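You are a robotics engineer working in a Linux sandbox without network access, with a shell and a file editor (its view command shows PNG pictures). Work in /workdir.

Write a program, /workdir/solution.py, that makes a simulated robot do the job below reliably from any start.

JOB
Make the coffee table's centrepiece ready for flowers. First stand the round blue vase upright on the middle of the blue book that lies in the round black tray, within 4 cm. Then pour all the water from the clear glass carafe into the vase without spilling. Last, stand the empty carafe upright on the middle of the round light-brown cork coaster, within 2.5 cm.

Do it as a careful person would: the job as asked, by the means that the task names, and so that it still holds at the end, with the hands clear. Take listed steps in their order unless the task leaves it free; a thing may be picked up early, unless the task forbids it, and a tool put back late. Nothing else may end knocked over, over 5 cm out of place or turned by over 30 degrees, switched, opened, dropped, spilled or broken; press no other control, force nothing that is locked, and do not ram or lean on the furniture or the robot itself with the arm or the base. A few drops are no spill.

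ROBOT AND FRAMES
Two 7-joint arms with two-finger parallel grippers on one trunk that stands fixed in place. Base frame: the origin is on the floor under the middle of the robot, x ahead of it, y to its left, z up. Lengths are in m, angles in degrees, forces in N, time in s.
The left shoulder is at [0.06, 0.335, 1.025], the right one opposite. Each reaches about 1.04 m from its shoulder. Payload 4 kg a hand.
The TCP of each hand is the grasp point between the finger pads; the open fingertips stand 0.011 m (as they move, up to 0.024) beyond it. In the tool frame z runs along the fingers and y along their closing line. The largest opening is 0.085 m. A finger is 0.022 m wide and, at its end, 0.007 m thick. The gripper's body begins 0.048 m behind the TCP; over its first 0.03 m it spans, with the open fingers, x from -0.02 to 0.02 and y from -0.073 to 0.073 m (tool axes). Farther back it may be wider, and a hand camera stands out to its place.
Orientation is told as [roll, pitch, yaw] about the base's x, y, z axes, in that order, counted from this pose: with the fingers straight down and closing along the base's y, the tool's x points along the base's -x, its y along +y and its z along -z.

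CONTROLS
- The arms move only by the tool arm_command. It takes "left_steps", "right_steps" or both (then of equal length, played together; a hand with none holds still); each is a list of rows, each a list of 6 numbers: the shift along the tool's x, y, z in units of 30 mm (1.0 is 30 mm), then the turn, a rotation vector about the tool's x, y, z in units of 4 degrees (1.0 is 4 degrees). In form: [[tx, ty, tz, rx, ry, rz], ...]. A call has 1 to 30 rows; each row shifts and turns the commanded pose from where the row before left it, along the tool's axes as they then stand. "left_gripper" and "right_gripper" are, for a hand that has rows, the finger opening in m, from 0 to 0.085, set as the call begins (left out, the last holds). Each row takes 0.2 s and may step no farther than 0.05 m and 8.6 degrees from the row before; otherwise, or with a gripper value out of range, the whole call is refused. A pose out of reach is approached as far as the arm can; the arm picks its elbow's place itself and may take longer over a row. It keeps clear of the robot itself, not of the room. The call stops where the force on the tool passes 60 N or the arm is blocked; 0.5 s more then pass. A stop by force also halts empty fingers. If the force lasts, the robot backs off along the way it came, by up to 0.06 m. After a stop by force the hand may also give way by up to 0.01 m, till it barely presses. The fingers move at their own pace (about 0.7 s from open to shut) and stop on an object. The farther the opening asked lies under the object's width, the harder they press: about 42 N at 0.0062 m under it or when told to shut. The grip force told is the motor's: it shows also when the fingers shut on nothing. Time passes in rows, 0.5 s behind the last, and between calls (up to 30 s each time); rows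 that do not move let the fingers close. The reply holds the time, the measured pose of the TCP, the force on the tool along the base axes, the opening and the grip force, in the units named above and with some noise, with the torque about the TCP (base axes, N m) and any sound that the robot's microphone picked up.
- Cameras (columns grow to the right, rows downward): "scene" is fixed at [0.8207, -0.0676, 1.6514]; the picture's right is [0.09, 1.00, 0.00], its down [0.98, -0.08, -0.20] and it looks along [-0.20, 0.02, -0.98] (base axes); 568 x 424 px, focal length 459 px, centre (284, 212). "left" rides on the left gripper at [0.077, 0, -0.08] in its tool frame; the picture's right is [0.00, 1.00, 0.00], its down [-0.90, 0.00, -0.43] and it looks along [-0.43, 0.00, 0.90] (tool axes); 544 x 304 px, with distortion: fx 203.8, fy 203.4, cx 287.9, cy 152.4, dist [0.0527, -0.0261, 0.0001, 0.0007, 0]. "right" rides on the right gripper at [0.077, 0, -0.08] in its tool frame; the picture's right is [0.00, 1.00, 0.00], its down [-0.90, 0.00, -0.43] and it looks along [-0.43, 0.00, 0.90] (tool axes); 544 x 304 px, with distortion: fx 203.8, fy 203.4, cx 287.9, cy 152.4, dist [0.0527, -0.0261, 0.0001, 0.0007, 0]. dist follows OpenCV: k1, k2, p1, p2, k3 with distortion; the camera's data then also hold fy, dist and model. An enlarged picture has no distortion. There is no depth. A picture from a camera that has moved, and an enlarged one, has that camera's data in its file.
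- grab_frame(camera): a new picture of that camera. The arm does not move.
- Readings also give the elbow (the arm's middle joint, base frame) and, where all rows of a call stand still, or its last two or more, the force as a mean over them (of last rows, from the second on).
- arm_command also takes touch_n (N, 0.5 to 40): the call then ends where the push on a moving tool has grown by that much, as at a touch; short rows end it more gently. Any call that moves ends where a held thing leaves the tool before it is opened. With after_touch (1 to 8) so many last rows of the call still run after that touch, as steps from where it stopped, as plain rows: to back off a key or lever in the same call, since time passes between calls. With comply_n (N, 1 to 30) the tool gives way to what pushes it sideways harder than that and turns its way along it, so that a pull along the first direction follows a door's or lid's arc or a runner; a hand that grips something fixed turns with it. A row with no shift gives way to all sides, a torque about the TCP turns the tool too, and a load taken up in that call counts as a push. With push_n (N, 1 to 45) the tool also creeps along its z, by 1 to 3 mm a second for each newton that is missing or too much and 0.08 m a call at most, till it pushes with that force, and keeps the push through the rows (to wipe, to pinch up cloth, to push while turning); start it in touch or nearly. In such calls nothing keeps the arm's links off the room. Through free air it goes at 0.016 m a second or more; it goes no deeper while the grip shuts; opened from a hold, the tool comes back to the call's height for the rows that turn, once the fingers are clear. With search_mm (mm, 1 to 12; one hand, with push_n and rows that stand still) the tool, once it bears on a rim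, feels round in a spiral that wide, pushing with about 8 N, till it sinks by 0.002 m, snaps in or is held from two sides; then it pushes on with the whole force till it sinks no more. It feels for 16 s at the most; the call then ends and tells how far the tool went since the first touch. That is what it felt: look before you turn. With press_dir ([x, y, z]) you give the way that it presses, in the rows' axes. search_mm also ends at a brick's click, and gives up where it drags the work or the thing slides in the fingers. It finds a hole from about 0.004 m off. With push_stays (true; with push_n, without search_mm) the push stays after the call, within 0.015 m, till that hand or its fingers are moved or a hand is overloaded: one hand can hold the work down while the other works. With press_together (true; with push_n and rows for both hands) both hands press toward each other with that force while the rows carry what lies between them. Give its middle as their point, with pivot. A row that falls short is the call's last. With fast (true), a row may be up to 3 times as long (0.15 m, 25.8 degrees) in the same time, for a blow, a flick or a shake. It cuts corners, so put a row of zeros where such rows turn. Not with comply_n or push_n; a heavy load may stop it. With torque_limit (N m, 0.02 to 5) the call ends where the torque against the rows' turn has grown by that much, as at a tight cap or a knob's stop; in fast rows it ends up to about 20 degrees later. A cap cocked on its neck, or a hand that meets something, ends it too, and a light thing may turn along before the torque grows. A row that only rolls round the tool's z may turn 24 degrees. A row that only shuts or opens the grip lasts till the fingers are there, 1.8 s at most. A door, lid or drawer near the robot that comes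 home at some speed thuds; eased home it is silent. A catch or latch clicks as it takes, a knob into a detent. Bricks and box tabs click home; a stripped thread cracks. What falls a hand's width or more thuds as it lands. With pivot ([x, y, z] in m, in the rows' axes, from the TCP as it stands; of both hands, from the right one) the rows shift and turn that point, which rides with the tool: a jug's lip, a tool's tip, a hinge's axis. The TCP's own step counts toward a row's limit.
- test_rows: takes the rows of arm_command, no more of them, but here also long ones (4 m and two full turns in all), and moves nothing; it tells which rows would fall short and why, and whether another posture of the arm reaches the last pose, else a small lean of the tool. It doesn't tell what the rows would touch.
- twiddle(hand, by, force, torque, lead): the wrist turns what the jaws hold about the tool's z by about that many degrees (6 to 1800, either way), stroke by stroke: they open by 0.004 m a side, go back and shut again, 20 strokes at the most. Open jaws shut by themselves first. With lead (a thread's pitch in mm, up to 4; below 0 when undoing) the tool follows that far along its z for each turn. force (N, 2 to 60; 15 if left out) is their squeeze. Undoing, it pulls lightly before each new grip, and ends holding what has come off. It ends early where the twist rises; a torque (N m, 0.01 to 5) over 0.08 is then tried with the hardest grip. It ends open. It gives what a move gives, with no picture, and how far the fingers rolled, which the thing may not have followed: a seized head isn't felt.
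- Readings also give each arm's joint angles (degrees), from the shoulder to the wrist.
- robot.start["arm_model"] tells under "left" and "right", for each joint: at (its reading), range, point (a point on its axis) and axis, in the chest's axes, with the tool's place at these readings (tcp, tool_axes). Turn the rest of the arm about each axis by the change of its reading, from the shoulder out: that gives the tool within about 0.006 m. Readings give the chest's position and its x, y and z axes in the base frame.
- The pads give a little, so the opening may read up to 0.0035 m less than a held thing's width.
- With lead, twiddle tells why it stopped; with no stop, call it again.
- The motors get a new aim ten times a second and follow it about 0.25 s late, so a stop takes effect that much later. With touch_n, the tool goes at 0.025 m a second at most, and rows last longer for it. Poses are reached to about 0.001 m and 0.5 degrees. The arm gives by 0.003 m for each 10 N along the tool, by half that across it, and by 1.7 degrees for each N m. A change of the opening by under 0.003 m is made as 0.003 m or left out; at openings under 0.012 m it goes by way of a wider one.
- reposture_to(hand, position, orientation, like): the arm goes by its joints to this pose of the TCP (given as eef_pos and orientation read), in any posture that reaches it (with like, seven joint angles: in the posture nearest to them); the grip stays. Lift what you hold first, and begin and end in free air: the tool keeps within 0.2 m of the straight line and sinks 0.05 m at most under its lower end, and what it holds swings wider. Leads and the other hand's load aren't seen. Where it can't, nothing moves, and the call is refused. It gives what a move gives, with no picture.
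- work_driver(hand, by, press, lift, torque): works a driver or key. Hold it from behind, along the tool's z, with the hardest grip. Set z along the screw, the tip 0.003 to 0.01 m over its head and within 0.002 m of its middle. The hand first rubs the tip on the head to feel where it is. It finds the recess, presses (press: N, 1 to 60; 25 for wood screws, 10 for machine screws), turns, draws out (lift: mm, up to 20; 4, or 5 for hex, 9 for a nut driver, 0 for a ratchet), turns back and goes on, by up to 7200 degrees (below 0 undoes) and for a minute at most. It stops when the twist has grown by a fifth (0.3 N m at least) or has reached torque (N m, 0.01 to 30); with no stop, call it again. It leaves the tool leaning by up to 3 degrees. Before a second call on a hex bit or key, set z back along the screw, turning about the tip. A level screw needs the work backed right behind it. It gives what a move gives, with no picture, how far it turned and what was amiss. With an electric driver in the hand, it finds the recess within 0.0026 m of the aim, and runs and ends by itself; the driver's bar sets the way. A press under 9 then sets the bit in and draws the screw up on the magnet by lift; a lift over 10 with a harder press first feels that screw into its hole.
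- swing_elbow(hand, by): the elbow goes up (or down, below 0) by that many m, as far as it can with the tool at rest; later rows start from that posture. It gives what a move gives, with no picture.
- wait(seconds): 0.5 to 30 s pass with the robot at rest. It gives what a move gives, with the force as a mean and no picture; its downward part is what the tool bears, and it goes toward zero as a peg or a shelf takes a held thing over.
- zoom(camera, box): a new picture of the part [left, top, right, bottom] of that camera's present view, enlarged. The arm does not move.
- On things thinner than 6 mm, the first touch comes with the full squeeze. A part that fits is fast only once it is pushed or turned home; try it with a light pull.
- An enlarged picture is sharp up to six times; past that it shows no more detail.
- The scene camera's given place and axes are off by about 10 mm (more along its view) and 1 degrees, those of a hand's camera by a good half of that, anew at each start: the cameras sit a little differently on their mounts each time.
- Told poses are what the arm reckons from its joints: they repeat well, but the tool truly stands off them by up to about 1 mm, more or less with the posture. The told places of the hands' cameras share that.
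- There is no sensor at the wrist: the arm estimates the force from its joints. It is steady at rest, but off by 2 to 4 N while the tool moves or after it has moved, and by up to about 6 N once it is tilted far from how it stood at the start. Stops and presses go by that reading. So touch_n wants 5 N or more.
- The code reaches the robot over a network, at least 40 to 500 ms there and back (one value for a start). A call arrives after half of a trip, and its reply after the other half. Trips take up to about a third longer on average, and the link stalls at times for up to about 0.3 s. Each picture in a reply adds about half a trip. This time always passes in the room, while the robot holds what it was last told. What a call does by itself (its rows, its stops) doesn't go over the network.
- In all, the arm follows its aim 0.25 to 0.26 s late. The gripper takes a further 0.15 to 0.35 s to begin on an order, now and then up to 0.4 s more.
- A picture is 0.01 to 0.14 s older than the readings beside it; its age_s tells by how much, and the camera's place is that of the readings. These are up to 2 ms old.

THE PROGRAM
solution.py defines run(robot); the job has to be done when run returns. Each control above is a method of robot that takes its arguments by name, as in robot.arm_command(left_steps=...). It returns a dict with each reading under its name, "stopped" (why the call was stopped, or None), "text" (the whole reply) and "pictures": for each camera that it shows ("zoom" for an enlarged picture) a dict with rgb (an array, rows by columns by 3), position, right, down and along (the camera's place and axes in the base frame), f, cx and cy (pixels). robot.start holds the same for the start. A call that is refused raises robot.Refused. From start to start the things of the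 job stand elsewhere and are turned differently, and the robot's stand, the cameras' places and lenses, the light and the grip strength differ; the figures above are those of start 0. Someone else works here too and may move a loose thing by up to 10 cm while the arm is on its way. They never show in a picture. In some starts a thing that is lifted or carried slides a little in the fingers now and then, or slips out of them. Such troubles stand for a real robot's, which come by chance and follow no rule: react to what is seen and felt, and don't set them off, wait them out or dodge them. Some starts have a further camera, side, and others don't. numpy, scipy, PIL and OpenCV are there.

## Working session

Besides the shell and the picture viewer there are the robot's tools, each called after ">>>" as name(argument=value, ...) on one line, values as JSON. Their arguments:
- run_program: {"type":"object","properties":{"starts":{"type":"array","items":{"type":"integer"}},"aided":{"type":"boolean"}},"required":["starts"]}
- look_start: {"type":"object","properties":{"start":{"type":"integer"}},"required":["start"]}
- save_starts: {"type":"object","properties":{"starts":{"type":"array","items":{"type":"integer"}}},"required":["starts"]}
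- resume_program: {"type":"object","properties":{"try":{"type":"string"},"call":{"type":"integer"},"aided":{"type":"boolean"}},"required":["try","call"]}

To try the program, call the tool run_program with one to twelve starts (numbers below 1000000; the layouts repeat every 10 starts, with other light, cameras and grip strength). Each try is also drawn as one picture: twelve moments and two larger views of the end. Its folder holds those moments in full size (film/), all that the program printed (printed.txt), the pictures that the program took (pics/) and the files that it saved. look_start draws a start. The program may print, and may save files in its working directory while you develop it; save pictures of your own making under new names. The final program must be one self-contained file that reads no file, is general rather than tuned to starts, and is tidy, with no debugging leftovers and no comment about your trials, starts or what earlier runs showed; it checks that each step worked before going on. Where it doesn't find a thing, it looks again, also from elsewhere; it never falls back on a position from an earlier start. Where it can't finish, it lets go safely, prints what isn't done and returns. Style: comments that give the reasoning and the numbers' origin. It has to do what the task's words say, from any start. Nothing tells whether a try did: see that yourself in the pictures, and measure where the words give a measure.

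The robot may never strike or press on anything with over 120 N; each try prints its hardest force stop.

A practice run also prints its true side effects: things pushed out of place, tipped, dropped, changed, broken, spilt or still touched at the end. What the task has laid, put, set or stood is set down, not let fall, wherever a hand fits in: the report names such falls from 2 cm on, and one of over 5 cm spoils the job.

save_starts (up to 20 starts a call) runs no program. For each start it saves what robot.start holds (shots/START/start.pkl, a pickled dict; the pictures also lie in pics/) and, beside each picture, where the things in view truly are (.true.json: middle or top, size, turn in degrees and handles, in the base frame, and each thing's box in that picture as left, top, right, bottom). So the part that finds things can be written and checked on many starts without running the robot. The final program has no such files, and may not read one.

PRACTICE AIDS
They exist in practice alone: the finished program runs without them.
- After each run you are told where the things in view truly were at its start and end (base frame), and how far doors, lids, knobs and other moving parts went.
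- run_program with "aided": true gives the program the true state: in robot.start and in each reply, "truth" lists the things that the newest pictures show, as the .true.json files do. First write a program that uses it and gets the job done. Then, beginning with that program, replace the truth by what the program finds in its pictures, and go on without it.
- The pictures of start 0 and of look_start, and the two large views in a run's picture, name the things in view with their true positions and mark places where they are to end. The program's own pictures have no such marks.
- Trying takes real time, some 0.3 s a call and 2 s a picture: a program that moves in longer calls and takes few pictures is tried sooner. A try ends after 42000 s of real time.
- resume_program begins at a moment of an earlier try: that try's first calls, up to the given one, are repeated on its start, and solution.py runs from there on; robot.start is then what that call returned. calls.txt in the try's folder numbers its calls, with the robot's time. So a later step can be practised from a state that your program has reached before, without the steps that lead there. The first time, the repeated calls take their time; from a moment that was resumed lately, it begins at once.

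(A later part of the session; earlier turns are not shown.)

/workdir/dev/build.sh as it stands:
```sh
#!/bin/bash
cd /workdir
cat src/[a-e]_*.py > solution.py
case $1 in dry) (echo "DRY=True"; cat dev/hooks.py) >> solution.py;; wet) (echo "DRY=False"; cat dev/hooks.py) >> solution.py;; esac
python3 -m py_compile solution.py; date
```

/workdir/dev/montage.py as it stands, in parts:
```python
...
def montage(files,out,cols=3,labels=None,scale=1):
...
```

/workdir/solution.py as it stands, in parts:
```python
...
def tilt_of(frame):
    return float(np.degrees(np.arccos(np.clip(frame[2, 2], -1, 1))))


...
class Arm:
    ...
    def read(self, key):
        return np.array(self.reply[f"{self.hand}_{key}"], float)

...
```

```bash
cd /workdir && cat -n src/e_job.py
```

```text
     1	
     2	# ----------------------------------------------------------------------------- the job
     3	
     4	GOAL = {"vase": "book", "carafe": "coaster"}
     5	# Well inside the 4 and 2.5 cm that are asked, to leave room for the cameras' error.
     6	GOOD_ENOUGH = {"vase": 0.025, "carafe": 0.016}
     7	# The opening that tells of a good grasp: from the neck's waist to its flare.
     8	GRIP_WIDTH = {"vase": (0.062, 0.081), "carafe": (0.050, 0.068)}
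     9	# Dips of the fingers, the preferred first.  The table is too low for a level hand, and
    10	# beyond 30 degrees the palm would meet the carafe's rim.
    11	DIPS = {"vase": (45, 55, 35), "carafe": (30, 22)}
    12	CRUISE_Z = TABLE_Z + HEIGHT["carafe"] + 0.1         # an empty hand passes over everything
    13	CARRY_Z = TABLE_Z + TRAY_HEIGHT + 0.02              # a vessel's foot passes over the tray
    14	# The pour: the carafe's tilt, and how far its lip is then short of and above the middle of
    15	# the vase's mouth.  Up to 60 degrees this keeps the carafe clear of vase and tray.  Water
    16	# reaches the lip at about 85 degrees and shoots forward, so the lip stays on the near side,
    17	# and low, so that the mouth catches the spray.  The carafe's shoulder slopes by 20 degrees:
    18	# it drains only beyond 110.
    19	POUR = np.array([(0, .11, .18), (30, .07, .145), (45, .05, .11), (60, .03, .07), (70, .02, .03),
    20	                 (78, .016, .013), (86, .016, .007), (100, .016, .005), (114, .015, .005),
    21	                 (128, .014, .006)])
    22	AIM_TILT, FULL_TILT = 60, POUR[-1, 0]
    23	
    24	
    25	def hold_at(name, dip):
    26	    """A vessel's pose in the tool frame when it is gripped as planned.  The neck sits 5 mm
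    27	    behind the TCP, as the fingertips are where it could be lost."""
    28	    return np.linalg.inv(backed(pose(NECK[name] * UP, tool_axes(0, dip)), -0.005))
    29	
    30	
    31	def standing(hold, place, heading):
    32	    """The tool pose that has a vessel upright at a place."""
    33	    return pose(place, turn(UP, heading)) @ np.linalg.inv(hold)
    34	
    35	
    36	def backed(tool, distance):
    37	    return shifted(tool, -distance * tool[:3, 2])
    38	
    39	
    40	def at_least(tool, height):
    41	    return shifted(tool, max(height - tool[2, 3], 0) * UP)
    42	
    43	
    44	def pouring(hold, vase, style, tilts):
    45	    """Tool poses of the pour.  A style is the angle from the hand's heading to the way the
    46	    carafe leans, and that way as it begins to lean and at FULL_TILT."""
    47	    lean, first, last = style
    48	    poses = []
    49	    for tilt in tilts:
    50	        toward = np.interp(tilt, (0, FULL_TILT), (first, last))
    51	        short, above = (np.interp(tilt, POUR[:, 0], column) for column in POUR.T[1:])
    52	        lip = vase - short * level(toward) + (HEIGHT["vase"] + above) * UP
    53	        axes = turn(UP, toward) @ turn([0, 1, 0], tilt) @ turn(UP, -lean)
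    54	        foot = lip - axes @ (RIM_RADIUS * level(lean) + HEIGHT["carafe"] * UP)
    55	        poses.append(pose(foot, axes) @ np.linalg.inv(hold))
    56	    return poses
    57	
    58	
    59	def tilts_between(start, end, step=4):
    60	    return np.linspace(start, end, int(abs(end - start) / step) + 2)[1:]
    61	
    62	
    63	def detours(start, end):
    64	    """Ways from one pose to another: straight, and bent to either side."""
    65	    half = resample(np.array([[start, end]]), np.array([0.5]), STEADY)[0][0, 0]
    66	    across = level(heading_of(end[:3, 3] - start[:3, 3]) + 90)
    67	    return [[shifted(half, bend * across), end] for bend in (0, 0.1, -0.1, 0.22, -0.22)]
    68	
    69	
    70	class Job:
    71	    def __init__(self, robot):
    72	        self.robot = robot
    73	        self.arms = {hand: Arm(robot, hand) for hand in HANDS}
    74	        self.room = Room(robot, self.arms)
    75	        self.places = self.room.places
    76	        self.poured = False
    77	        self.regrips = 0
    78	        self.broken_off = []        # styles of pour that could not be gone through
    79	
    80	    # Looking
    81	
    82	    def survey(self):
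    83	        """With the arms out of the way, see where everything is."""
    84	        for arm in self.arms.values():
    85	            arm.park()
    86	        missing = self.room.look(("book", "coaster", "vase", "carafe"))
    87	        if missing == ["coaster"] and self.in_place("carafe"):
    88	            return                  # hidden under the carafe, and seen nowhere else
    89	        for arm in self.arms.values():
    90	            for swing, reach in itertools.product((0, -30), (0.55, 0.72)):
    91	                heading = arm.side * swing
    92	                lookout = pose(arm.shoulder + reach * level(heading) - 0.17 * UP,
    93	                               tool_axes(heading, 45))
    94	                if missing and arm.can_go([lookout]):
    95	                    arm.move([lookout], BRISK)
    96	                    missing = self.room.look(missing)
    97	            arm.park()
    98	        if missing:
    99	            raise Trouble(f"no camera shows the {' or the '.join(missing)} standing on the table")
   100	
   101	    def in_place(self, name):
   102	        return (name in self.places and GOAL[name] in self.places
   103	                and apart(self.places[name], self.places[GOAL[name]]) < GOOD_ENOUGH[name])
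   104	
   105	    def top_of(self, name):
   106	        return self.places[name] + HEIGHT[name] * UP
   107	
   108	    def look_closely(self, arm, name):
   109	        """Measure a standing vessel from the hand.  False if it is not where expected."""
   110	        place, score = fit(self.room.view(arm.hand), name, self.places[name], 0.024)
   111	        if score < CLOSE_UP or apart(place, self.places[name]) > 0.02:
   112	            return False
   113	        self.room.measured(name, place)
   114	        return True
   115	
   116	    def check_hold(self, arm):
   117	        """See how the vessel sits in the fingers now.  Gives the view used."""
   118	        view = self.room.view(arm.hand)
   119	        hold, score = fit_hold(view.picture, arm.mount, arm.held, arm.hold)
   120	        if score < IN_HAND:
   121	            raise Trouble(f"the {arm.held} does not sit in the fingers as it did")
   122	        arm.hold = hold
   123	        return view
   124	
   125	    def insist_on_seat(self, arm):
   126	        """A neck that has slid 7 mm or 7 degrees is a third of the way off the pads: have it
   127	        set down and taken afresh.  Be less strict each time, so that the job gets on."""
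   128	        self.check_hold(arm)
   129	        neck = pose(NECK[arm.held] * UP)
   130	        distance, angle = difference(arm.seat @ neck, arm.hold @ neck)
   131	        if max(distance / 0.007, angle / 7) > 1 + 0.25 * self.regrips:
   132	            self.regrips += 1
   133	            raise Trouble(f"the {arm.held} has slid in the fingers")
   134	
   135	    def water_runs(self, arm):
   136	        """Whether anything moves between the carafe's lip and the vase's mouth."""
   137	        before = self.check_hold(arm)
   138	        arm.reply = self.robot.wait(seconds=1)
   139	        gap = self.top_of("vase") + lattice([0.03, 0.03, 0.004], 0.002)
   140	        first, second = (light(view.colours(gap[None], 1))
   141	                         for view in (before, self.room.view(arm.hand)))
   142	        change = second - first
   143	        # The thinnest trickle changes 3 % of these points, the camera's grain none.
   144	        return np.mean(np.abs(change - np.nanmedian(change)) > 0.15) > 0.02
   145	
   146	    # Taking and setting down
   147	
   148	    def approaches(self, arm, name, place, dip):
   149	        """For each heading, the legs of a grasp: over to a pose from which the camera sees the
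   150	        vessel with the fingers still above its rim, then in along the fingers."""
   151	        plans = []
   152	        for heading in arm.headings(place):
   153	            grasp = standing(hold_at(name, dip), place, heading)
   154	            watch = at_least(backed(grasp, 0.11), place[2] + HEIGHT[name] + 0.05)
   155	            plans.append([[at_least(arm.pose, CRUISE_Z), at_least(watch, CRUISE_Z), watch],
   156	                          [backed(grasp, 0.06), grasp]])
   157	        return plans
   158	
   159	    def pour_styles(self, arm, vase):
   160	        """A lean of about 60 degrees lets the pads, not friction, bear most of the carafe's
   161	        moment, and keeps the lower finger off the vase.  Tilting swings the wrist round toward
   162	        the mouth, so the carafe is turned the other way as it leans."""
   163	        return [(lean, heading + lean, heading + lean + np.sign(lean) * swing)
   164	                for heading in arm.headings(vase, 60, 15)
   165	                for lean in (60, -60) for swing in (25, 55, 85, 115)]
   166	
   167	    def choose_grasp(self, name):
   168	        """The arm and dip that suit every station of this vessel's errand best."""
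   169	        others = self.room.vessels(but=name)
   170	        options = []
   171	        for arm, (rank, dip) in itertools.product(self.arms.values(), enumerate(DIPS[name])):
   172	            hold = hold_at(name, dip)
   173	            cost = 0.2 * rank + sum(
   174	                arm.costs(self.approaches(arm, name, place, dip), [others] * 2, (name, hold)).min()
   175	                for place in (self.places[name], self.top_of(GOAL[name])))
   176	            if name == "carafe" and not self.poured:
   177	                vase = self.places["vase"]
   178	                pours = [[pouring(hold, vase, style, POUR[:, 0])]
   179	                         for style in self.pour_styles(arm, vase)]
   180	                cost += arm.costs(pours, [{}], (name, hold)).min()
   181	            options.append((cost, arm, dip))
   182	        return min(options, key=lambda option: option[0])[1:]
   183	
   184	    def reach_for(self, arm, name, dip):
   185	        """Bring the open fingers round the neck.  False if the vessel has been moved."""
   186	        plans = self.approaches(arm, name, self.places[name], dip)
   187	        index = arm.choose(plans, [self.room.vessels(but=name)] * 2, (name, hold_at(name, dip)))
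   188	        heading, before = arm.headings(self.places[name])[index], self.room.vessels()
   189	        arm.move(plans[index][0], BRISK)
   190	        self.room.look(self.room.vessels(but=name), ["scene"])
   191	        if any(apart(place, self.places[other]) > 0.02 for other, place in before.items()):
   192	            return False
   193	        # A push of 2 N at the neck tips a vessel, less than the arm can feel.  So look every
   194	        # few centimetres, and once more before the fingers shut.
   195	        (*_, watch), (near, grasp) = plans[index]
   196	        high, low = (watch - grasp)[:3, 3], (near - grasp)[:3, 3]
   197	        for offset in ((high + low) / 2, low, low / 2, 0):
   198	            if not self.look_closely(arm, name):
   199	                return False
   200	            grasp = standing(hold_at(name, dip), self.places[name], heading)
   201	            arm.move([shifted(grasp, offset)], GENTLE, touch_n=12)
   202	        arm.settle(grasp)
   203	        planned, rim = hold_at(name, dip), pose(HEIGHT[name] * UP)
   204	        picture = self.room.view(arm.hand).picture
   205	        seen, score = fit_hold(picture, arm.mount, name, planned, gripped=False)
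   206	        return score > IN_HAND and difference(planned @ rim, seen @ rim)[0] < 0.008
   207	
   208	    def take(self, name):
   209	        arm, dip = self.choose_grasp(name)
   210	        for _ in range(4):
   211	            if self.reach_for(arm, name, dip):
   212	                break
   213	            print(f"Something has been moved; looking for the {name} again.")
   214	            self.withdraw(arm, 0.03)
   215	            if self.room.look(("book", "coaster", "vase", "carafe")):
   216	                self.survey()
   217	        else:
   218	            raise Trouble(f"the hand camera does not find the {name}")
   219	        arm.grip(0.0)
   220	        low, high = GRIP_WIDTH[name]
   221	        if not low < arm.read("width") < high:
   222	            raise Trouble(f"the fingers did not close on the neck of the {name}")
   223	        arm.held, arm.hold = name, hold_at(name, dip)
   224	        self.check_hold(arm)
   225	        arm.seat, stood = arm.hold, arm.pose
   226	        # Try the grip close to the table before trusting it any higher.
   227	        for rise in (0.015, CARRY_Z - self.places[name][2]):
   228	            arm.move([shifted(stood, rise * UP)], GENTLE)
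   229	            self.insist_on_seat(arm)
   230	        return arm
   231	
   232	    def carry(self, arm, place):
   233	        """Take the held vessel to above a place."""
   234	        self.room.look(self.room.vessels(but=arm.held), ["scene"])
   235	        lifted = shifted(arm.pose, max(CARRY_Z - (arm.pose @ arm.hold)[2, 3], 0) * UP)
   236	        plans = []
   237	        for heading in arm.headings(place):
   238	            down = standing(arm.hold, place, heading)
   239	            over = shifted(down, (CARRY_Z - place[2]) * UP)
   240	            plans += [[[lifted, *way], [down, backed(down, 0.03)]] for way in detours(lifted, over)]
   241	        arm.move(plans[arm.choose(plans, [self.room.vessels(but=arm.held)] * 2)][0], STEADY)
   242	
   243	    def set_down(self, arm, place):
   244	        """Lower the vessel, upright however it has slid, feel for the support and let go."""
   245	        heading = heading_of((arm.pose @ arm.hold)[:3, 0])
   246	        self.check_hold(arm)
   247	        if (arm.pose @ arm.hold)[2, 3] > place[2] + 0.05:
   248	            arm.move([standing(arm.hold, place + 0.03 * UP, heading)], STEADY)
   249	            self.check_hold(arm)
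   250	        for attempt in range(4):
   251	            if (arm.pose @ arm.hold)[2, 3] > place[2] + 0.002 or attempt:
   252	                arm.move([standing(arm.hold, place + 0.008 * UP, heading)], GENTLE)
   253	            # The force reading drifts by up to 4 N in motion, so the picture has to agree
   254	            # that the foot is down and flat.
   255	            touched = arm.feel_down(0.018 + 0.008 * attempt, 6 + attempt)
   256	            self.check_hold(arm)
   257	            foot = arm.pose @ arm.hold
   258	            if touched and foot[2, 3] < place[2] + 0.004 * (1 + attempt) and tilt_of(foot) < 3 + attempt:
   259	                break
   260	        else:
   261	            raise Trouble(f"the {arm.held} does not come to stand")
   262	        self.places[arm.held] = place
   263	        self.room.sightings.pop(arm.held, None)
   264	        self.let_go(arm)
   265	
   266	    def let_go(self, arm):
   267	        arm.held = None
   268	        arm.grip(OPEN)
   269	        if arm.read("width") < OPEN - 0.003:
   270	            arm.grip(OPEN)
   271	        self.withdraw(arm, 0.09)
   272	
   273	    def withdraw(self, arm, distance):
   274	        clear = backed(arm.pose, distance)
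   275	        arm.move([clear], GENTLE)
   276	        arm.move([at_least(clear, CRUISE_Z)], BRISK)
   277	
   278	    def put(self, arm):
   279	        """Stand the held vessel on its goal, following the goal if that is moved."""
   280	        base = GOAL[arm.held]
   281	        self.room.look([base])
   282	        for _ in range(4):
   283	            place = self.top_of(base)
   284	            self.carry(arm, place)
   285	            self.room.look([base])
   286	            if apart(place, self.places[base]) < 0.012:
   287	                self.set_down(arm, place)
   288	                return
   289	            print(f"The {base} has been moved; following it.")
   290	        raise Trouble(f"the {base} does not stay put")
   291	
   292	    # Pouring
   293	
   294	    def bring_to_vase(self, arm):
   295	        """Hold the carafe upright beside the vase.  Gives the style of pour chosen."""
   296	        self.room.look(("book", "vase"))
   297	        for _ in range(4):
   298	            if not self.in_place("vase"):
   299	                raise Trouble("the vase is no longer on the middle of the book")
   300	            vase = self.places["vase"]
   301	            options = []
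   302	            for style in self.pour_styles(arm, vase):
   303	                poses = pouring(arm.hold, vase, style, POUR[:, 0])
   304	                options += [(style, [way, poses[1:]]) for way in detours(arm.pose, poses[0])]
   305	            styles, plans = zip(*options)
   306	            shunned = sum(3.0 * (np.abs(np.subtract(styles, style)).max(1) < 20)
   307	                          for style in self.broken_off)
   308	            index = arm.choose(plans, [{"vase": vase}, {}], extra=shunned)
   309	            arm.move(plans[index][0], STEADY)
   310	            self.room.look(("book", "vase"))
   311	            if apart(vase, self.places["vase"]) < 0.012:
   312	                return styles[index]
   313	        raise Trouble("the vase does not stay put")
   314	
   315	    def tip(self, arm, style):
   316	        """Empty the carafe into the vase and bring it upright again."""
   317	        def go(tilt, pace):
   318	            tilts = tilts_between(tilt_of(arm.pose @ arm.hold), tilt)
   319	            arm.move(pouring(arm.hold, self.places["vase"], style, tilts), pace)
   320	
   321	        try:
   322	            go(AIM_TILT, STEADY)
   323	            # Here one picture shows both rims, so the camera's own error cancels.
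   324	            place, score = fit(self.check_hold(arm), "vase", self.places["vase"], 0.024)
   325	            if score < 0.15 or apart(place, self.places["vase"]) > 0.02:
   326	                raise Trouble("the vase is not under the lip")
   327	            self.places["vase"] = place
   328	            go(78, GENTLE)
   329	            # 4 degrees a second give a thin stream.  Between the stages the lip is put
   330	            # back over the mouth if the carafe has slid.
   331	            for tilt, rate in ((94, 0.9), (110, 0.9), (FULL_TILT, 1.7)):
   332	                self.check_hold(arm)
   333	                go(tilt, (0.004, rate))
   334	            # It is empty once it is seen to be mouth-down with nothing running any more.
   335	            for _ in range(4):
   336	                running = self.water_runs(arm)
   337	                self.poured = tilt_of(arm.pose @ arm.hold) > FULL_TILT - 8
   338	                if not self.poured:
   339	                    go(FULL_TILT, (0.004, rate))
   340	                elif not running:
   341	                    break
   342	        finally:
   343	            if arm.held:
   344	                go(0, STEADY)
   345	
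   346	    def pour(self, arm):
   347	        style = self.bring_to_vase(arm)
   348	        self.insist_on_seat(arm)
   349	        try:
   350	            self.tip(arm, style)
   351	            if not self.poured:
   352	                raise Trouble("the carafe does not tilt far enough to drain")
   353	        except Trouble:
   354	            self.broken_off.append(style)
   355	            raise
   356	
   357	    # The whole
   358	
   359	    def make_safe(self):
   360	        """After trouble: stand whatever is held where it was taken from, or failing that on
   361	        what is below it, and clear the hands."""
   362	        for arm in self.arms.values():
   363	            arm.reply = self.robot.wait(seconds=0.5)
   364	            try:
   365	                if arm.held and arm.read("width") > LEAST_WIDTH:
   366	                    place = self.places[arm.held]
   367	                    if apart((arm.pose @ arm.hold)[:3, 3], place) > 0.05:
   368	                        self.carry(arm, place)
   369	                    self.set_down(arm, place)
   370	            except Trouble as trouble:
   371	                print(f"Trouble: {trouble}.")
   372	                if arm.held:
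   373	                    arm.feel_down(arm.pose[2, 3] - TABLE_Z - 0.1, 8)
   374	            if arm.pose[2, 3] < CRUISE_Z - 0.01 or arm.read("width") < OPEN - 0.003:
   375	                self.let_go(arm)
   376	
   377	    def undone(self):
   378	        steps = {"the vase is not on the middle of the book": self.in_place("vase"),
   379	                 "the water is not poured": self.poured,
   380	                 "the carafe is not on the middle of the coaster": self.in_place("carafe")}
   381	        return [text for text, done in steps.items() if not done]
   382	
   383	    def next_step(self):
   384	        if not self.in_place("vase"):
   385	            self.put(self.take("vase"))
   386	        else:
   387	            arm = self.take("carafe")
   388	            if not self.poured:
   389	                self.pour(arm)
   390	            self.put(arm)
   391	
   392	    def run(self):
   393	        """Do whichever step is the first still open, until a last look shows none.  Two
   394	        rounds do the job; the others are for whatever goes wrong."""
   395	        mishaps = (Trouble, self.robot.Refused)
   396	        self.room.calibrate()
   397	        for rounds_left in reversed(range(12)):
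   398	            try:
   399	                self.survey()
   400	                if not self.undone():
   401	                    print("Done: the vase is on the book, filled, and the carafe on the coaster.")
   402	                    return
   403	                if rounds_left:
   404	                    self.next_step()
   405	            except mishaps as trouble:
   406	                print(f"Trouble: {trouble}.")
   407	                try:
   408	                    self.make_safe()
   409	                except mishaps as trouble:
   410	                    print(f"Trouble: {trouble}.")
   411	                    break
   412	        print("Not done: " + "; ".join(self.undone() or ["the result could not be checked"]) + ".")
   413	
   414	
   415	def run(robot):
   416	    Job(robot).run()
```

```bash
cd /workdir && python3 - <<'E'
p='src/e_job.py'
s=open(p).read()
old="""            if touched and foot[2, 3] < place[2] + 0.004 * (1 + attempt) and tilt_of(foot) < 3 + attempt:
"""
new="""            down = foot[2, 3] < place[2] + 0.004 * (1 + attempt)
            if touched and down and tilt_of(foot) < 3 + attempt:
"""
assert old in s
open(p,'w').write(s.replace(old,new))
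E
dev/build.sh; awk 'length>100' solution.py; wc -l solution.py; python3 -m pyflakes solution.py 2>&1 | head; grep -nE 'truth|open\(|DRY|pickle|imwrite' solution.py; tail -5 solution.py
```

```text
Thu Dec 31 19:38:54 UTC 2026
1242 solution.py
python3.13: No module named pyflakes
        print("Not done: " + "; ".join(self.undone() or ["the result could not be checked"]) + ".")


def run(robot):
    Job(robot).run()
```

>>> run_program(starts=[200,201,202,203,204,205,206,207,208,209], aided=false)

```text
start 200: the program ran to its end; ended at 174 s after 94 calls; force stops 0; side effects: none; picture: runs/019_start200/film.png
truly, at the start (base frame, m): round vase middle [0.629, -0.159, 0.525], turned -14.0 degrees; hardback book middle [0.695, 0.2, 0.446], turned 28.0 degrees; carafe middle [0.909, -0.22, 0.555], turned 162.0 degrees; coaster middle [0.722, -0.349, 0.433], turned 41.0 degrees
truly, at the end (base frame, m): round vase middle [0.691, 0.199, 0.552], turned 13.0 degrees; hardback book middle [0.695, 0.2, 0.446], turned 28.0 degrees; carafe middle [0.717, -0.35, 0.561], turned 82.0 degrees; coaster middle [0.722, -0.349, 0.433], turned 41.0 degrees
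truly, parts that move: blue book cover turns from 0 (shut) to 178 (open) degrees: -0 at the start, -0 to -0 on the way, -0 at the end
Done: the vase is on the book, filled, and the carafe on the coaster.

start 201: the program ran to its end; ended at 169 s after 97 calls; force stops 0; side effects: none; picture: runs/019_start201/film.png
truly, at the start (base frame, m): round vase middle [0.504, -0.16, 0.525], turned 120.0 degrees; hardback book middle [0.595, 0.235, 0.446], turned 28.0 degrees; carafe middle [0.716, -0.093, 0.555], turned 74.0 degrees; coaster middle [0.737, -0.287, 0.433], turned 140.0 degrees
truly, at the end (base frame, m): round vase middle [0.592, 0.228, 0.552], turned -173.0 degrees; hardback book middle [0.595, 0.235, 0.446], turned 28.0 degrees; carafe middle [0.735, -0.288, 0.561], turned -32.0 degrees; coaster middle [0.737, -0.287, 0.433], turned 140.0 degrees
truly, parts that move: blue book cover turns from 0 (shut) to 178 (open) degrees: -0 at the start, -0 to -0 on the way, -0 at the end
Done: the vase is on the book, filled, and the carafe on the coaster.

start 202: the program ran to its end; ended at 177 s after 94 calls; force stops 0; side effects: none; picture: runs/019_start202/film.png
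truly, at the start (base frame, m): round vase middle [0.493, -0.318, 0.525], turned -167.0 degrees; hardback book middle [0.611, 0.2, 0.446], turned 28.0 degrees; carafe middle [0.667, -0.294, 0.555], turned -27.0 degrees; coaster middle [0.608, -0.149, 0.433], turned 23.0 degrees
truly, at the end (base frame, m): round vase middle [0.615, 0.202, 0.552], turned -155.0 degrees; hardback book middle [0.611, 0.2, 0.446], turned 28.0 degrees; carafe middle [0.607, -0.145, 0.561], turned -86.0 degrees
truly, parts that move: blue book cover turns from 0 (shut) to 178 (open) degrees: -0 at the start, -0 to -0 on the way, -0 at the end
Done: the vase is on the book, filled, and the carafe on the coaster.

start 203: the program ran to its end; ended at 169 s after 97 calls; force stops 0; side effects: none; picture: runs/019_start203/film.png
truly, at the start (base frame, m): round vase middle [0.406, -0.227, 0.525], turned -48.0 degrees; hardback book middle [0.645, 0.289, 0.446], turned 28.0 degrees; carafe middle [0.865, -0.214, 0.555], turned -12.0 degrees; coaster middle [0.698, -0.054, 0.433], turned 126.0 degrees
truly, at the end (base frame, m): round vase middle [0.645, 0.291, 0.552], turned 37.0 degrees; hardback book middle [0.645, 0.289, 0.446], turned 28.0 degrees; carafe middle [0.697, -0.055, 0.561], turned 2.0 degrees; coaster middle [0.698, -0.054, 0.433], turned 126.0 degrees
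truly, parts that move: blue book cover turns from 0 (shut) to 178 (open) degrees: -0 at the start, -0 to -0 on the way, -0 at the end
Done: the vase is on the book, filled, and the carafe on the coaster.

start 204: the program ran to its end; ended at 217 s after 140 calls; force stops 0; side effects: none; picture: runs/019_start204/film.png
truly, at the start (base frame, m): round vase middle [0.475, -0.333, 0.525], turned 102.0 degrees; hardback book middle [0.645, 0.205, 0.446], turned 28.0 degrees; carafe middle [0.919, -0.135, 0.555], turned 24.0 degrees; coaster middle [0.548, -0.121, 0.433], turned -8.0 degrees
truly, at the end (base frame, m): round vase middle [0.648, 0.204, 0.552], turned 92.0 degrees; hardback book middle [0.645, 0.205, 0.446], turned 28.0 degrees; carafe middle [0.558, -0.122, 0.561], turned 75.0 degrees; coaster middle [0.548, -0.121, 0.433], turned -8.0 degrees
truly, parts that move: blue book cover turns from 0 (shut) to 178 (open) degrees: -0 at the start, -0 to -0 on the way, -0 at the end
Something has been moved; looking for the vase again.
Done: the vase is on the book, filled, and the carafe on the coaster.

start 205: the program ran to its end; ended at 198 s after 94 calls; force stops 0; side effects: none; picture: runs/019_start205/film.png
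truly, at the start (base frame, m): round vase middle [0.423, -0.18, 0.525], turned 0.0 degrees; hardback book middle [0.585, 0.15, 0.446], turned 28.0 degrees; carafe middle [0.74, -0.343, 0.555], turned 143.0 degrees; coaster middle [0.514, -0.36, 0.433], turned -140.0 degrees
truly, at the end (base frame, m): round vase middle [0.577, 0.145, 0.552], turned 80.0 degrees; hardback book middle [0.585, 0.15, 0.446], turned 28.0 degrees; carafe middle [0.511, -0.362, 0.561], turned -174.0 degrees; coaster middle [0.514, -0.36, 0.433], turned -140.0 degrees
truly, parts that move: blue book cover turns from 0 (shut) to 178 (open) degrees: -0 at the start, -0 to -0 on the way, -0 at the end
Done: the vase is on the book, filled, and the carafe on the coaster.

start 206: the program ran to its end; ended at 184 s after 95 calls; force stops 0; side effects: none; picture: runs/019_start206/film.png
truly, at the start (base frame, m): round vase middle [0.479, -0.206, 0.525], turned 2.0 degrees; hardback book middle [0.633, 0.15, 0.446], turned 28.0 degrees; carafe middle [0.834, -0.199, 0.555], turned 154.0 degrees; coaster middle [0.653, -0.26, 0.433], turned 25.0 degrees
truly, at the end (base frame, m): round vase middle [0.631, 0.149, 0.552], turned 66.0 degrees; hardback book middle [0.633, 0.15, 0.446], turned 28.0 degrees; carafe middle [0.657, -0.256, 0.561], turned 77.0 degrees; coaster middle [0.653, -0.26, 0.433], turned 25.0 degrees
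truly, parts that move: blue book cover turns from 0 (shut) to 178 (open) degrees: -0 at the start, -0 to -0 on the way, -0 at the end
Done: the vase is on the book, filled, and the carafe on the coaster.

start 207: the program ran to its end; ended at 170 s after 94 calls; force stops 0; side effects: none; picture: runs/019_start207/film.png
truly, at the start (base frame, m): round vase middle [0.42, -0.293, 0.525], turned -174.0 degrees; hardback book middle [0.645, 0.098, 0.446], turned 28.0 degrees; carafe middle [0.763, -0.392, 0.555], turned 172.0 degrees; coaster middle [0.847, -0.256, 0.433], turned -25.0 degrees
truly, at the end (base frame, m): round vase middle [0.646, 0.099, 0.552], turned 141.0 degrees; hardback book middle [0.645, 0.098, 0.446], turned 28.0 degrees; carafe middle [0.854, -0.254, 0.561], turned 167.0 degrees; coaster middle [0.847, -0.256, 0.433], turned -25.0 degrees
truly, parts that move: blue book cover turns from 0 (shut) to 178 (open) degrees: -0 at the start, -0 to -0 on the way, -0 at the end
Done: the vase is on the book, filled, and the carafe on the coaster.

start 208: the program ran to its end; ended at 162 s after 95 calls; force stops 0; side effects: none; picture: runs/019_start208/film.png
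truly, at the start (base frame, m): round vase middle [0.468, -0.184, 0.525], turned -84.0 degrees; hardback book middle [0.675, 0.2, 0.446], turned 28.0 degrees; carafe middle [0.866, -0.337, 0.555], turned -79.0 degrees; coaster middle [0.71, -0.321, 0.433], turned 101.0 degrees
truly, at the end (base frame, m): round vase middle [0.673, 0.193, 0.552], turned -14.0 degrees; hardback book middle [0.675, 0.2, 0.446], turned 28.0 degrees; carafe middle [0.71, -0.321, 0.561], turned -137.0 degrees; coaster middle [0.71, -0.321, 0.433], turned 101.0 degrees
truly, parts that move: blue book cover turns from 0 (shut) to 178 (open) degrees: -0 at the start, -0 to -0 on the way, -0 at the end
Done: the vase is on the book, filled, and the carafe on the coaster.

start 209: the program ran to its end; ended at 159 s after 95 calls; force stops 0; side effects: none; picture: runs/019_start209/film.png
truly, at the start (base frame, m): round vase middle [0.518, 0.035, 0.525], turned 6.0 degrees; hardback book middle [0.645, 0.418, 0.446], turned 28.0 degrees; carafe middle [0.688, 0.037, 0.555], turned -179.0 degrees; coaster middle [0.581, -0.147, 0.433], turned 159.0 degrees
truly, at the end (base frame, m): round vase middle [0.649, 0.41, 0.552], turned 45.0 degrees; hardback book middle [0.645, 0.418, 0.446], turned 28.0 degrees; carafe middle [0.592, -0.146, 0.561], turned -149.0 degrees; coaster middle [0.581, -0.147, 0.433], turned 160.0 degrees
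truly, parts that move: blue book cover turns from 0 (shut) to 178 (open) degrees: -0 at the start, -0 to -0 on the way, -0 at the end
Done: the vase is on the book, filled, and the carafe on the coaster.
```

View /workdir/runs/019_start204/film.png

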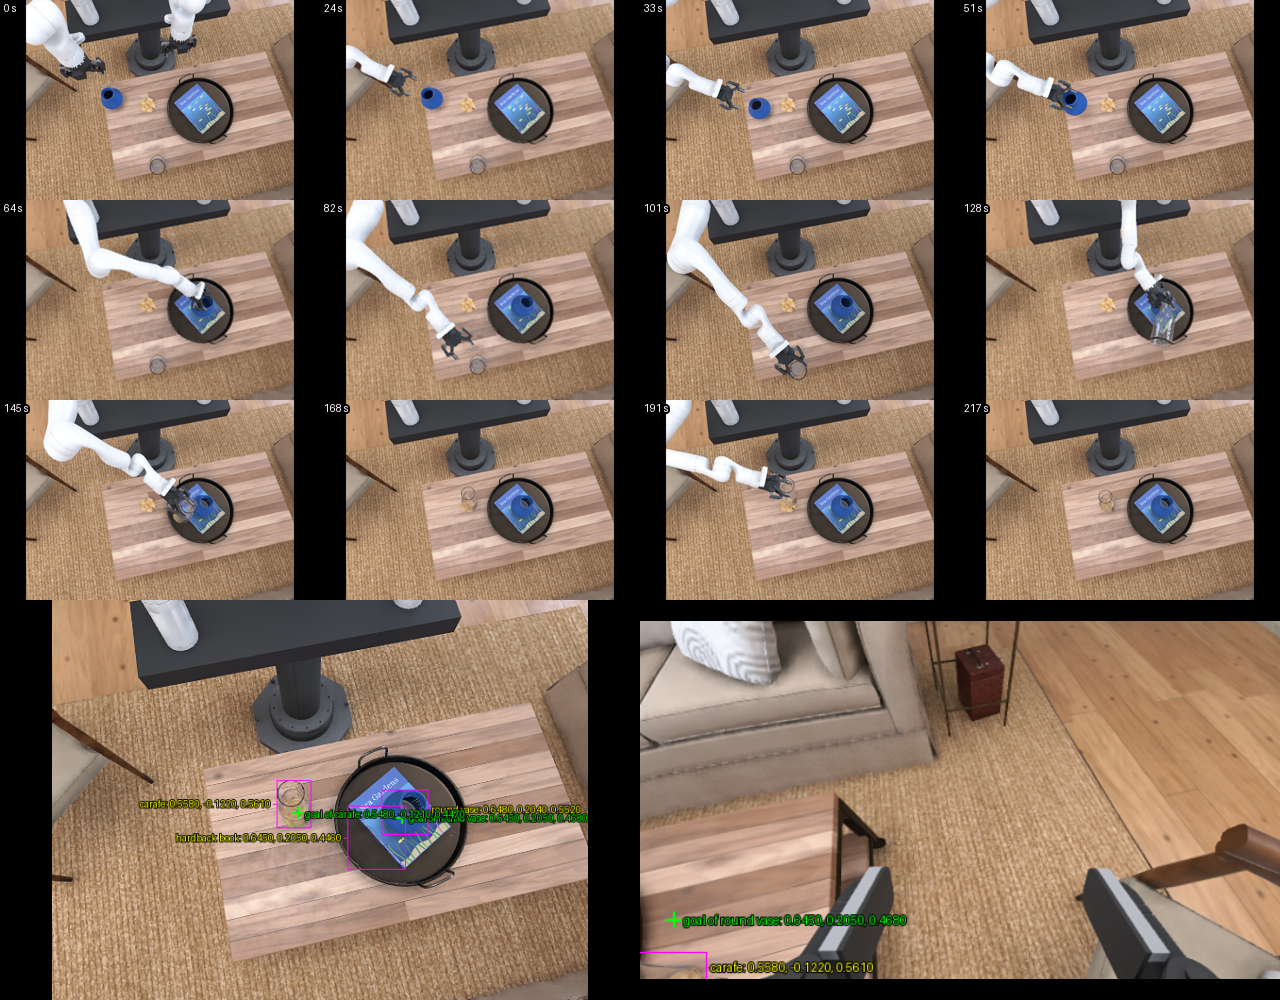

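```bash
cd /workdir; ls runs/019_start204 runs/019_start204/film; ls runs/019_start204/pics | grep png | tail -30; cat runs/019_start204/printed.txt; cat dev/montage.py; cut -c1-140 runs/019_start204/calls.txt | sed -n 1,145p
```

```text
runs/019_start204:
calls.txt
film
film.png
pics
printed.txt
solution.py

runs/019_start204/film:
00_0s.png
01_24s.png
02_33s.png
03_51s.png
04_64s.png
05_82s.png
06_101s.png
07_128s.png
08_145s.png
09_168s.png
10_191s.png
11_217s.png
093_right.png
096_right.png
098_right.png
100_right.png
101_right.png
104_right.png
108_scene.png
109_scene.png
112_scene.png
113_right.png
115_right.png
118_right.png
125_scene.png
128_scene.png
129_right.png
131_right.png
133_right.png
135_right.png
138_right.png
140_right.png
142_right.png
144_right.png
145_scene.png
146_scene.png
149_scene.png
150_right.png
152_right.png
155_right.png
159_right.png
164_scene.png
Something has been moved; looking for the vase again.
Done: the vase is on the book, filled, and the carafe on the coaster.
import sys,numpy as np
from PIL import Image, ImageDraw
def montage(files,out,cols=3,labels=None,scale=1):
    ims=[Image.open(f).convert('RGB') if isinstance(f,str) else Image.fromarray(f) for f in files]
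    if scale!=1: ims=[i.resize((int(i.width*scale),int(i.height*scale)),Image.LANCZOS) for i in ims]
    w=max(i.width for i in ims);h=max(i.height for i in ims)
    rows=(len(ims)+cols-1)//cols
    M=Image.new('RGB',(w*cols,h*rows))
    d=ImageDraw.Draw(M)
    for k,i in enumerate(ims):
        M.paste(i,((k%cols)*w,(k//cols)*h))
        t=labels[k] if labels else (files[k] if isinstance(files[k],str) else str(k))
        d.text(((k%cols)*w+3,(k//cols)*h+3),str(t)[-40:],fill=(255,255,0))
    M.save(out)
if __name__=='__main__':
    montage(sys.argv[3:],sys.argv[1],int(sys.argv[2]))
1 10.9 s reposture_to
2 18.6 s reposture_to
3 18.7 s grab_frame
4 20.1 s test_rows
5 23.9 s arm_command
6 24.0 s grab_frame
7 24.6 s grab_frame
8 26.4 s arm_command
9 26.5 s grab_frame
10 28.3 s arm_command
11 29.9 s arm_command
12 29.9 s grab_frame
13 30.8 s test_rows
14 32.8 s arm_command
15 32.9 s grab_frame
16 33.5 s grab_frame
17 35.3 s arm_command
18 35.3 s grab_frame
19 37.1 s arm_command
20 37.2 s grab_frame
21 39.1 s arm_command
22 39.2 s grab_frame
23 41.2 s arm_command
24 42.3 s arm_command
25 42.4 s grab_frame
26 44.9 s arm_command
27 44.9 s grab_frame
28 46.6 s arm_command
29 46.7 s grab_frame
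30 50.6 s arm_command
31 50.7 s grab_frame
32 51.1 s grab_frame
33 51.2 s grab_frame
34 51.9 s test_rows
35 57.3 s arm_command
36 57.3 s grab_frame
37 57.5 s grab_frame
38 59.8 s arm_command
39 59.8 s grab_frame
40 61.8 s arm_command
41 64.2 s arm_command
42 64.2 s grab_frame
43 65.9 s arm_command
44 68.9 s arm_command
45 70.4 s arm_command
46 75.5 s reposture_to
47 75.5 s grab_frame
48 77.2 s test_rows
49 81.8 s arm_command
50 81.9 s grab_frame
51 82.0 s grab_frame
52 84.5 s arm_command
53 84.6 s grab_frame
54 87.2 s arm_command
55 87.3 s grab_frame
56 89.3 s arm_command
57 89.4 s grab_frame
58 91.4 s arm_command
59 91.4 s grab_frame
60 94.0 s arm_command
61 94.0 s grab_frame
62 96.5 s arm_command
63 96.6 s grab_frame
64 100.7 s arm_command
65 100.8 s grab_frame
66 101.3 s grab_frame
67 101.8 s test_rows
68 107.3 s arm_command
69 107.4 s grab_frame
70 107.7 s grab_frame
71 112.8 s arm_command
72 112.8 s grab_frame
73 116.6 s arm_command
74 116.7 s grab_frame
75 121.9 s arm_command
76 121.9 s grab_frame
77 127.9 s arm_command
78 127.9 s grab_frame
79 131.9 s arm_command
80 132.0 s grab_frame
81 133.9 s wait
82 134.0 s grab_frame
83 134.1 s grab_frame
84 135.9 s wait
85 135.9 s grab_frame
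86 140.5 s arm_command
87 145.2 s arm_command
88 145.3 s grab_frame
89 145.4 s grab_frame
90 145.6 s test_rows
91 149.1 s arm_command
92 149.1 s grab_frame
93 149.3 s grab_frame
94 151.6 s arm_command
95 151.7 s grab_frame
96 153.8 s arm_command
97 155.8 s arm_command
98 155.9 s grab_frame
99 157.8 s arm_command
100 160.8 s arm_command
101 162.5 s arm_command
102 167.5 s reposture_to
103 167.6 s grab_frame
104 168.7 s test_rows
105 172.8 s arm_command
106 172.9 s grab_frame
107 173.0 s grab_frame
108 175.5 s arm_command
109 175.5 s grab_frame
110 178.0 s arm_command
111 178.1 s grab_frame
112 180.1 s arm_command
113 180.1 s grab_frame
114 182.2 s arm_command
115 182.2 s grab_frame
116 184.7 s arm_command
117 184.7 s grab_frame
118 186.5 s arm_command
119 186.5 s grab_frame
120 190.5 s arm_command
121 190.5 s grab_frame
122 191.0 s grab_frame
123 191.1 s grab_frame
124 191.3 s test_rows
125 195.9 s arm_command
126 195.9 s grab_frame
127 196.1 s grab_frame
128 198.3 s arm_command
129 198.4 s grab_frame
130 200.4 s arm_command
131 202.3 s arm_command
132 202.4 s grab_frame
133 204.3 s arm_command
134 206.4 s arm_command
135 206.5 s grab_frame
136 208.4 s arm_command
137 211.4 s arm_command
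138 212.9 s arm_command
139 217.0 s reposture_to
140 217.1 s grab_frame
```

```bash
cd /workdir && python3 - <<'E'
from PIL import Image
import sys
sys.path.insert(0,'dev')
from montage import montage
import numpy as np, glob
fs=sorted(glob.glob('runs/019_start204/pics/*scene.png'))
print(fs)
sel=[fs[0],'runs/019_start204/pics/125_scene.png','runs/019_start204/pics/164_scene.png']
ims=[np.array(Image.open(f).convert('RGB').crop((215,175,305,265)).resize((540,540),Image.LANCZOS)) for f in sel]
ims+= [np.array(Image.open(f'runs/019_start204/pics/{n}_right.png').convert('RGB')) for n in ('118','129','159')]
montage(ims,'/tmp/m204.png',3,labels=sel+['118','129','159'])
E
```

```text
['runs/019_start204/pics/000_scene.png', 'runs/019_start204/pics/005_scene.png', 'runs/019_start204/pics/009_scene.png', 'runs/019_start204/pics/016_scene.png', 'runs/019_start204/pics/019_scene.png', 'runs/019_start204/pics/039_scene.png', 'runs/019_start204/pics/040_scene.png', 'runs/019_start204/pics/044_scene.png', 'runs/019_start204/pics/058_scene.png', 'runs/019_start204/pics/062_scene.png', 'runs/019_start204/pics/081_scene.png', 'runs/019_start204/pics/085_scene.png', 'runs/019_start204/pics/108_scene.png', 'runs/019_start204/pics/109_scene.png', 'runs/019_start204/pics/112_scene.png', 'runs/019_start204/pics/125_scene.png', 'runs/019_start204/pics/128_scene.png', 'runs/019_start204/pics/145_scene.png', 'runs/019_start204/pics/146_scene.png', 'runs/019_start204/pics/149_scene.png', 'runs/019_start204/pics/164_scene.png']
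```

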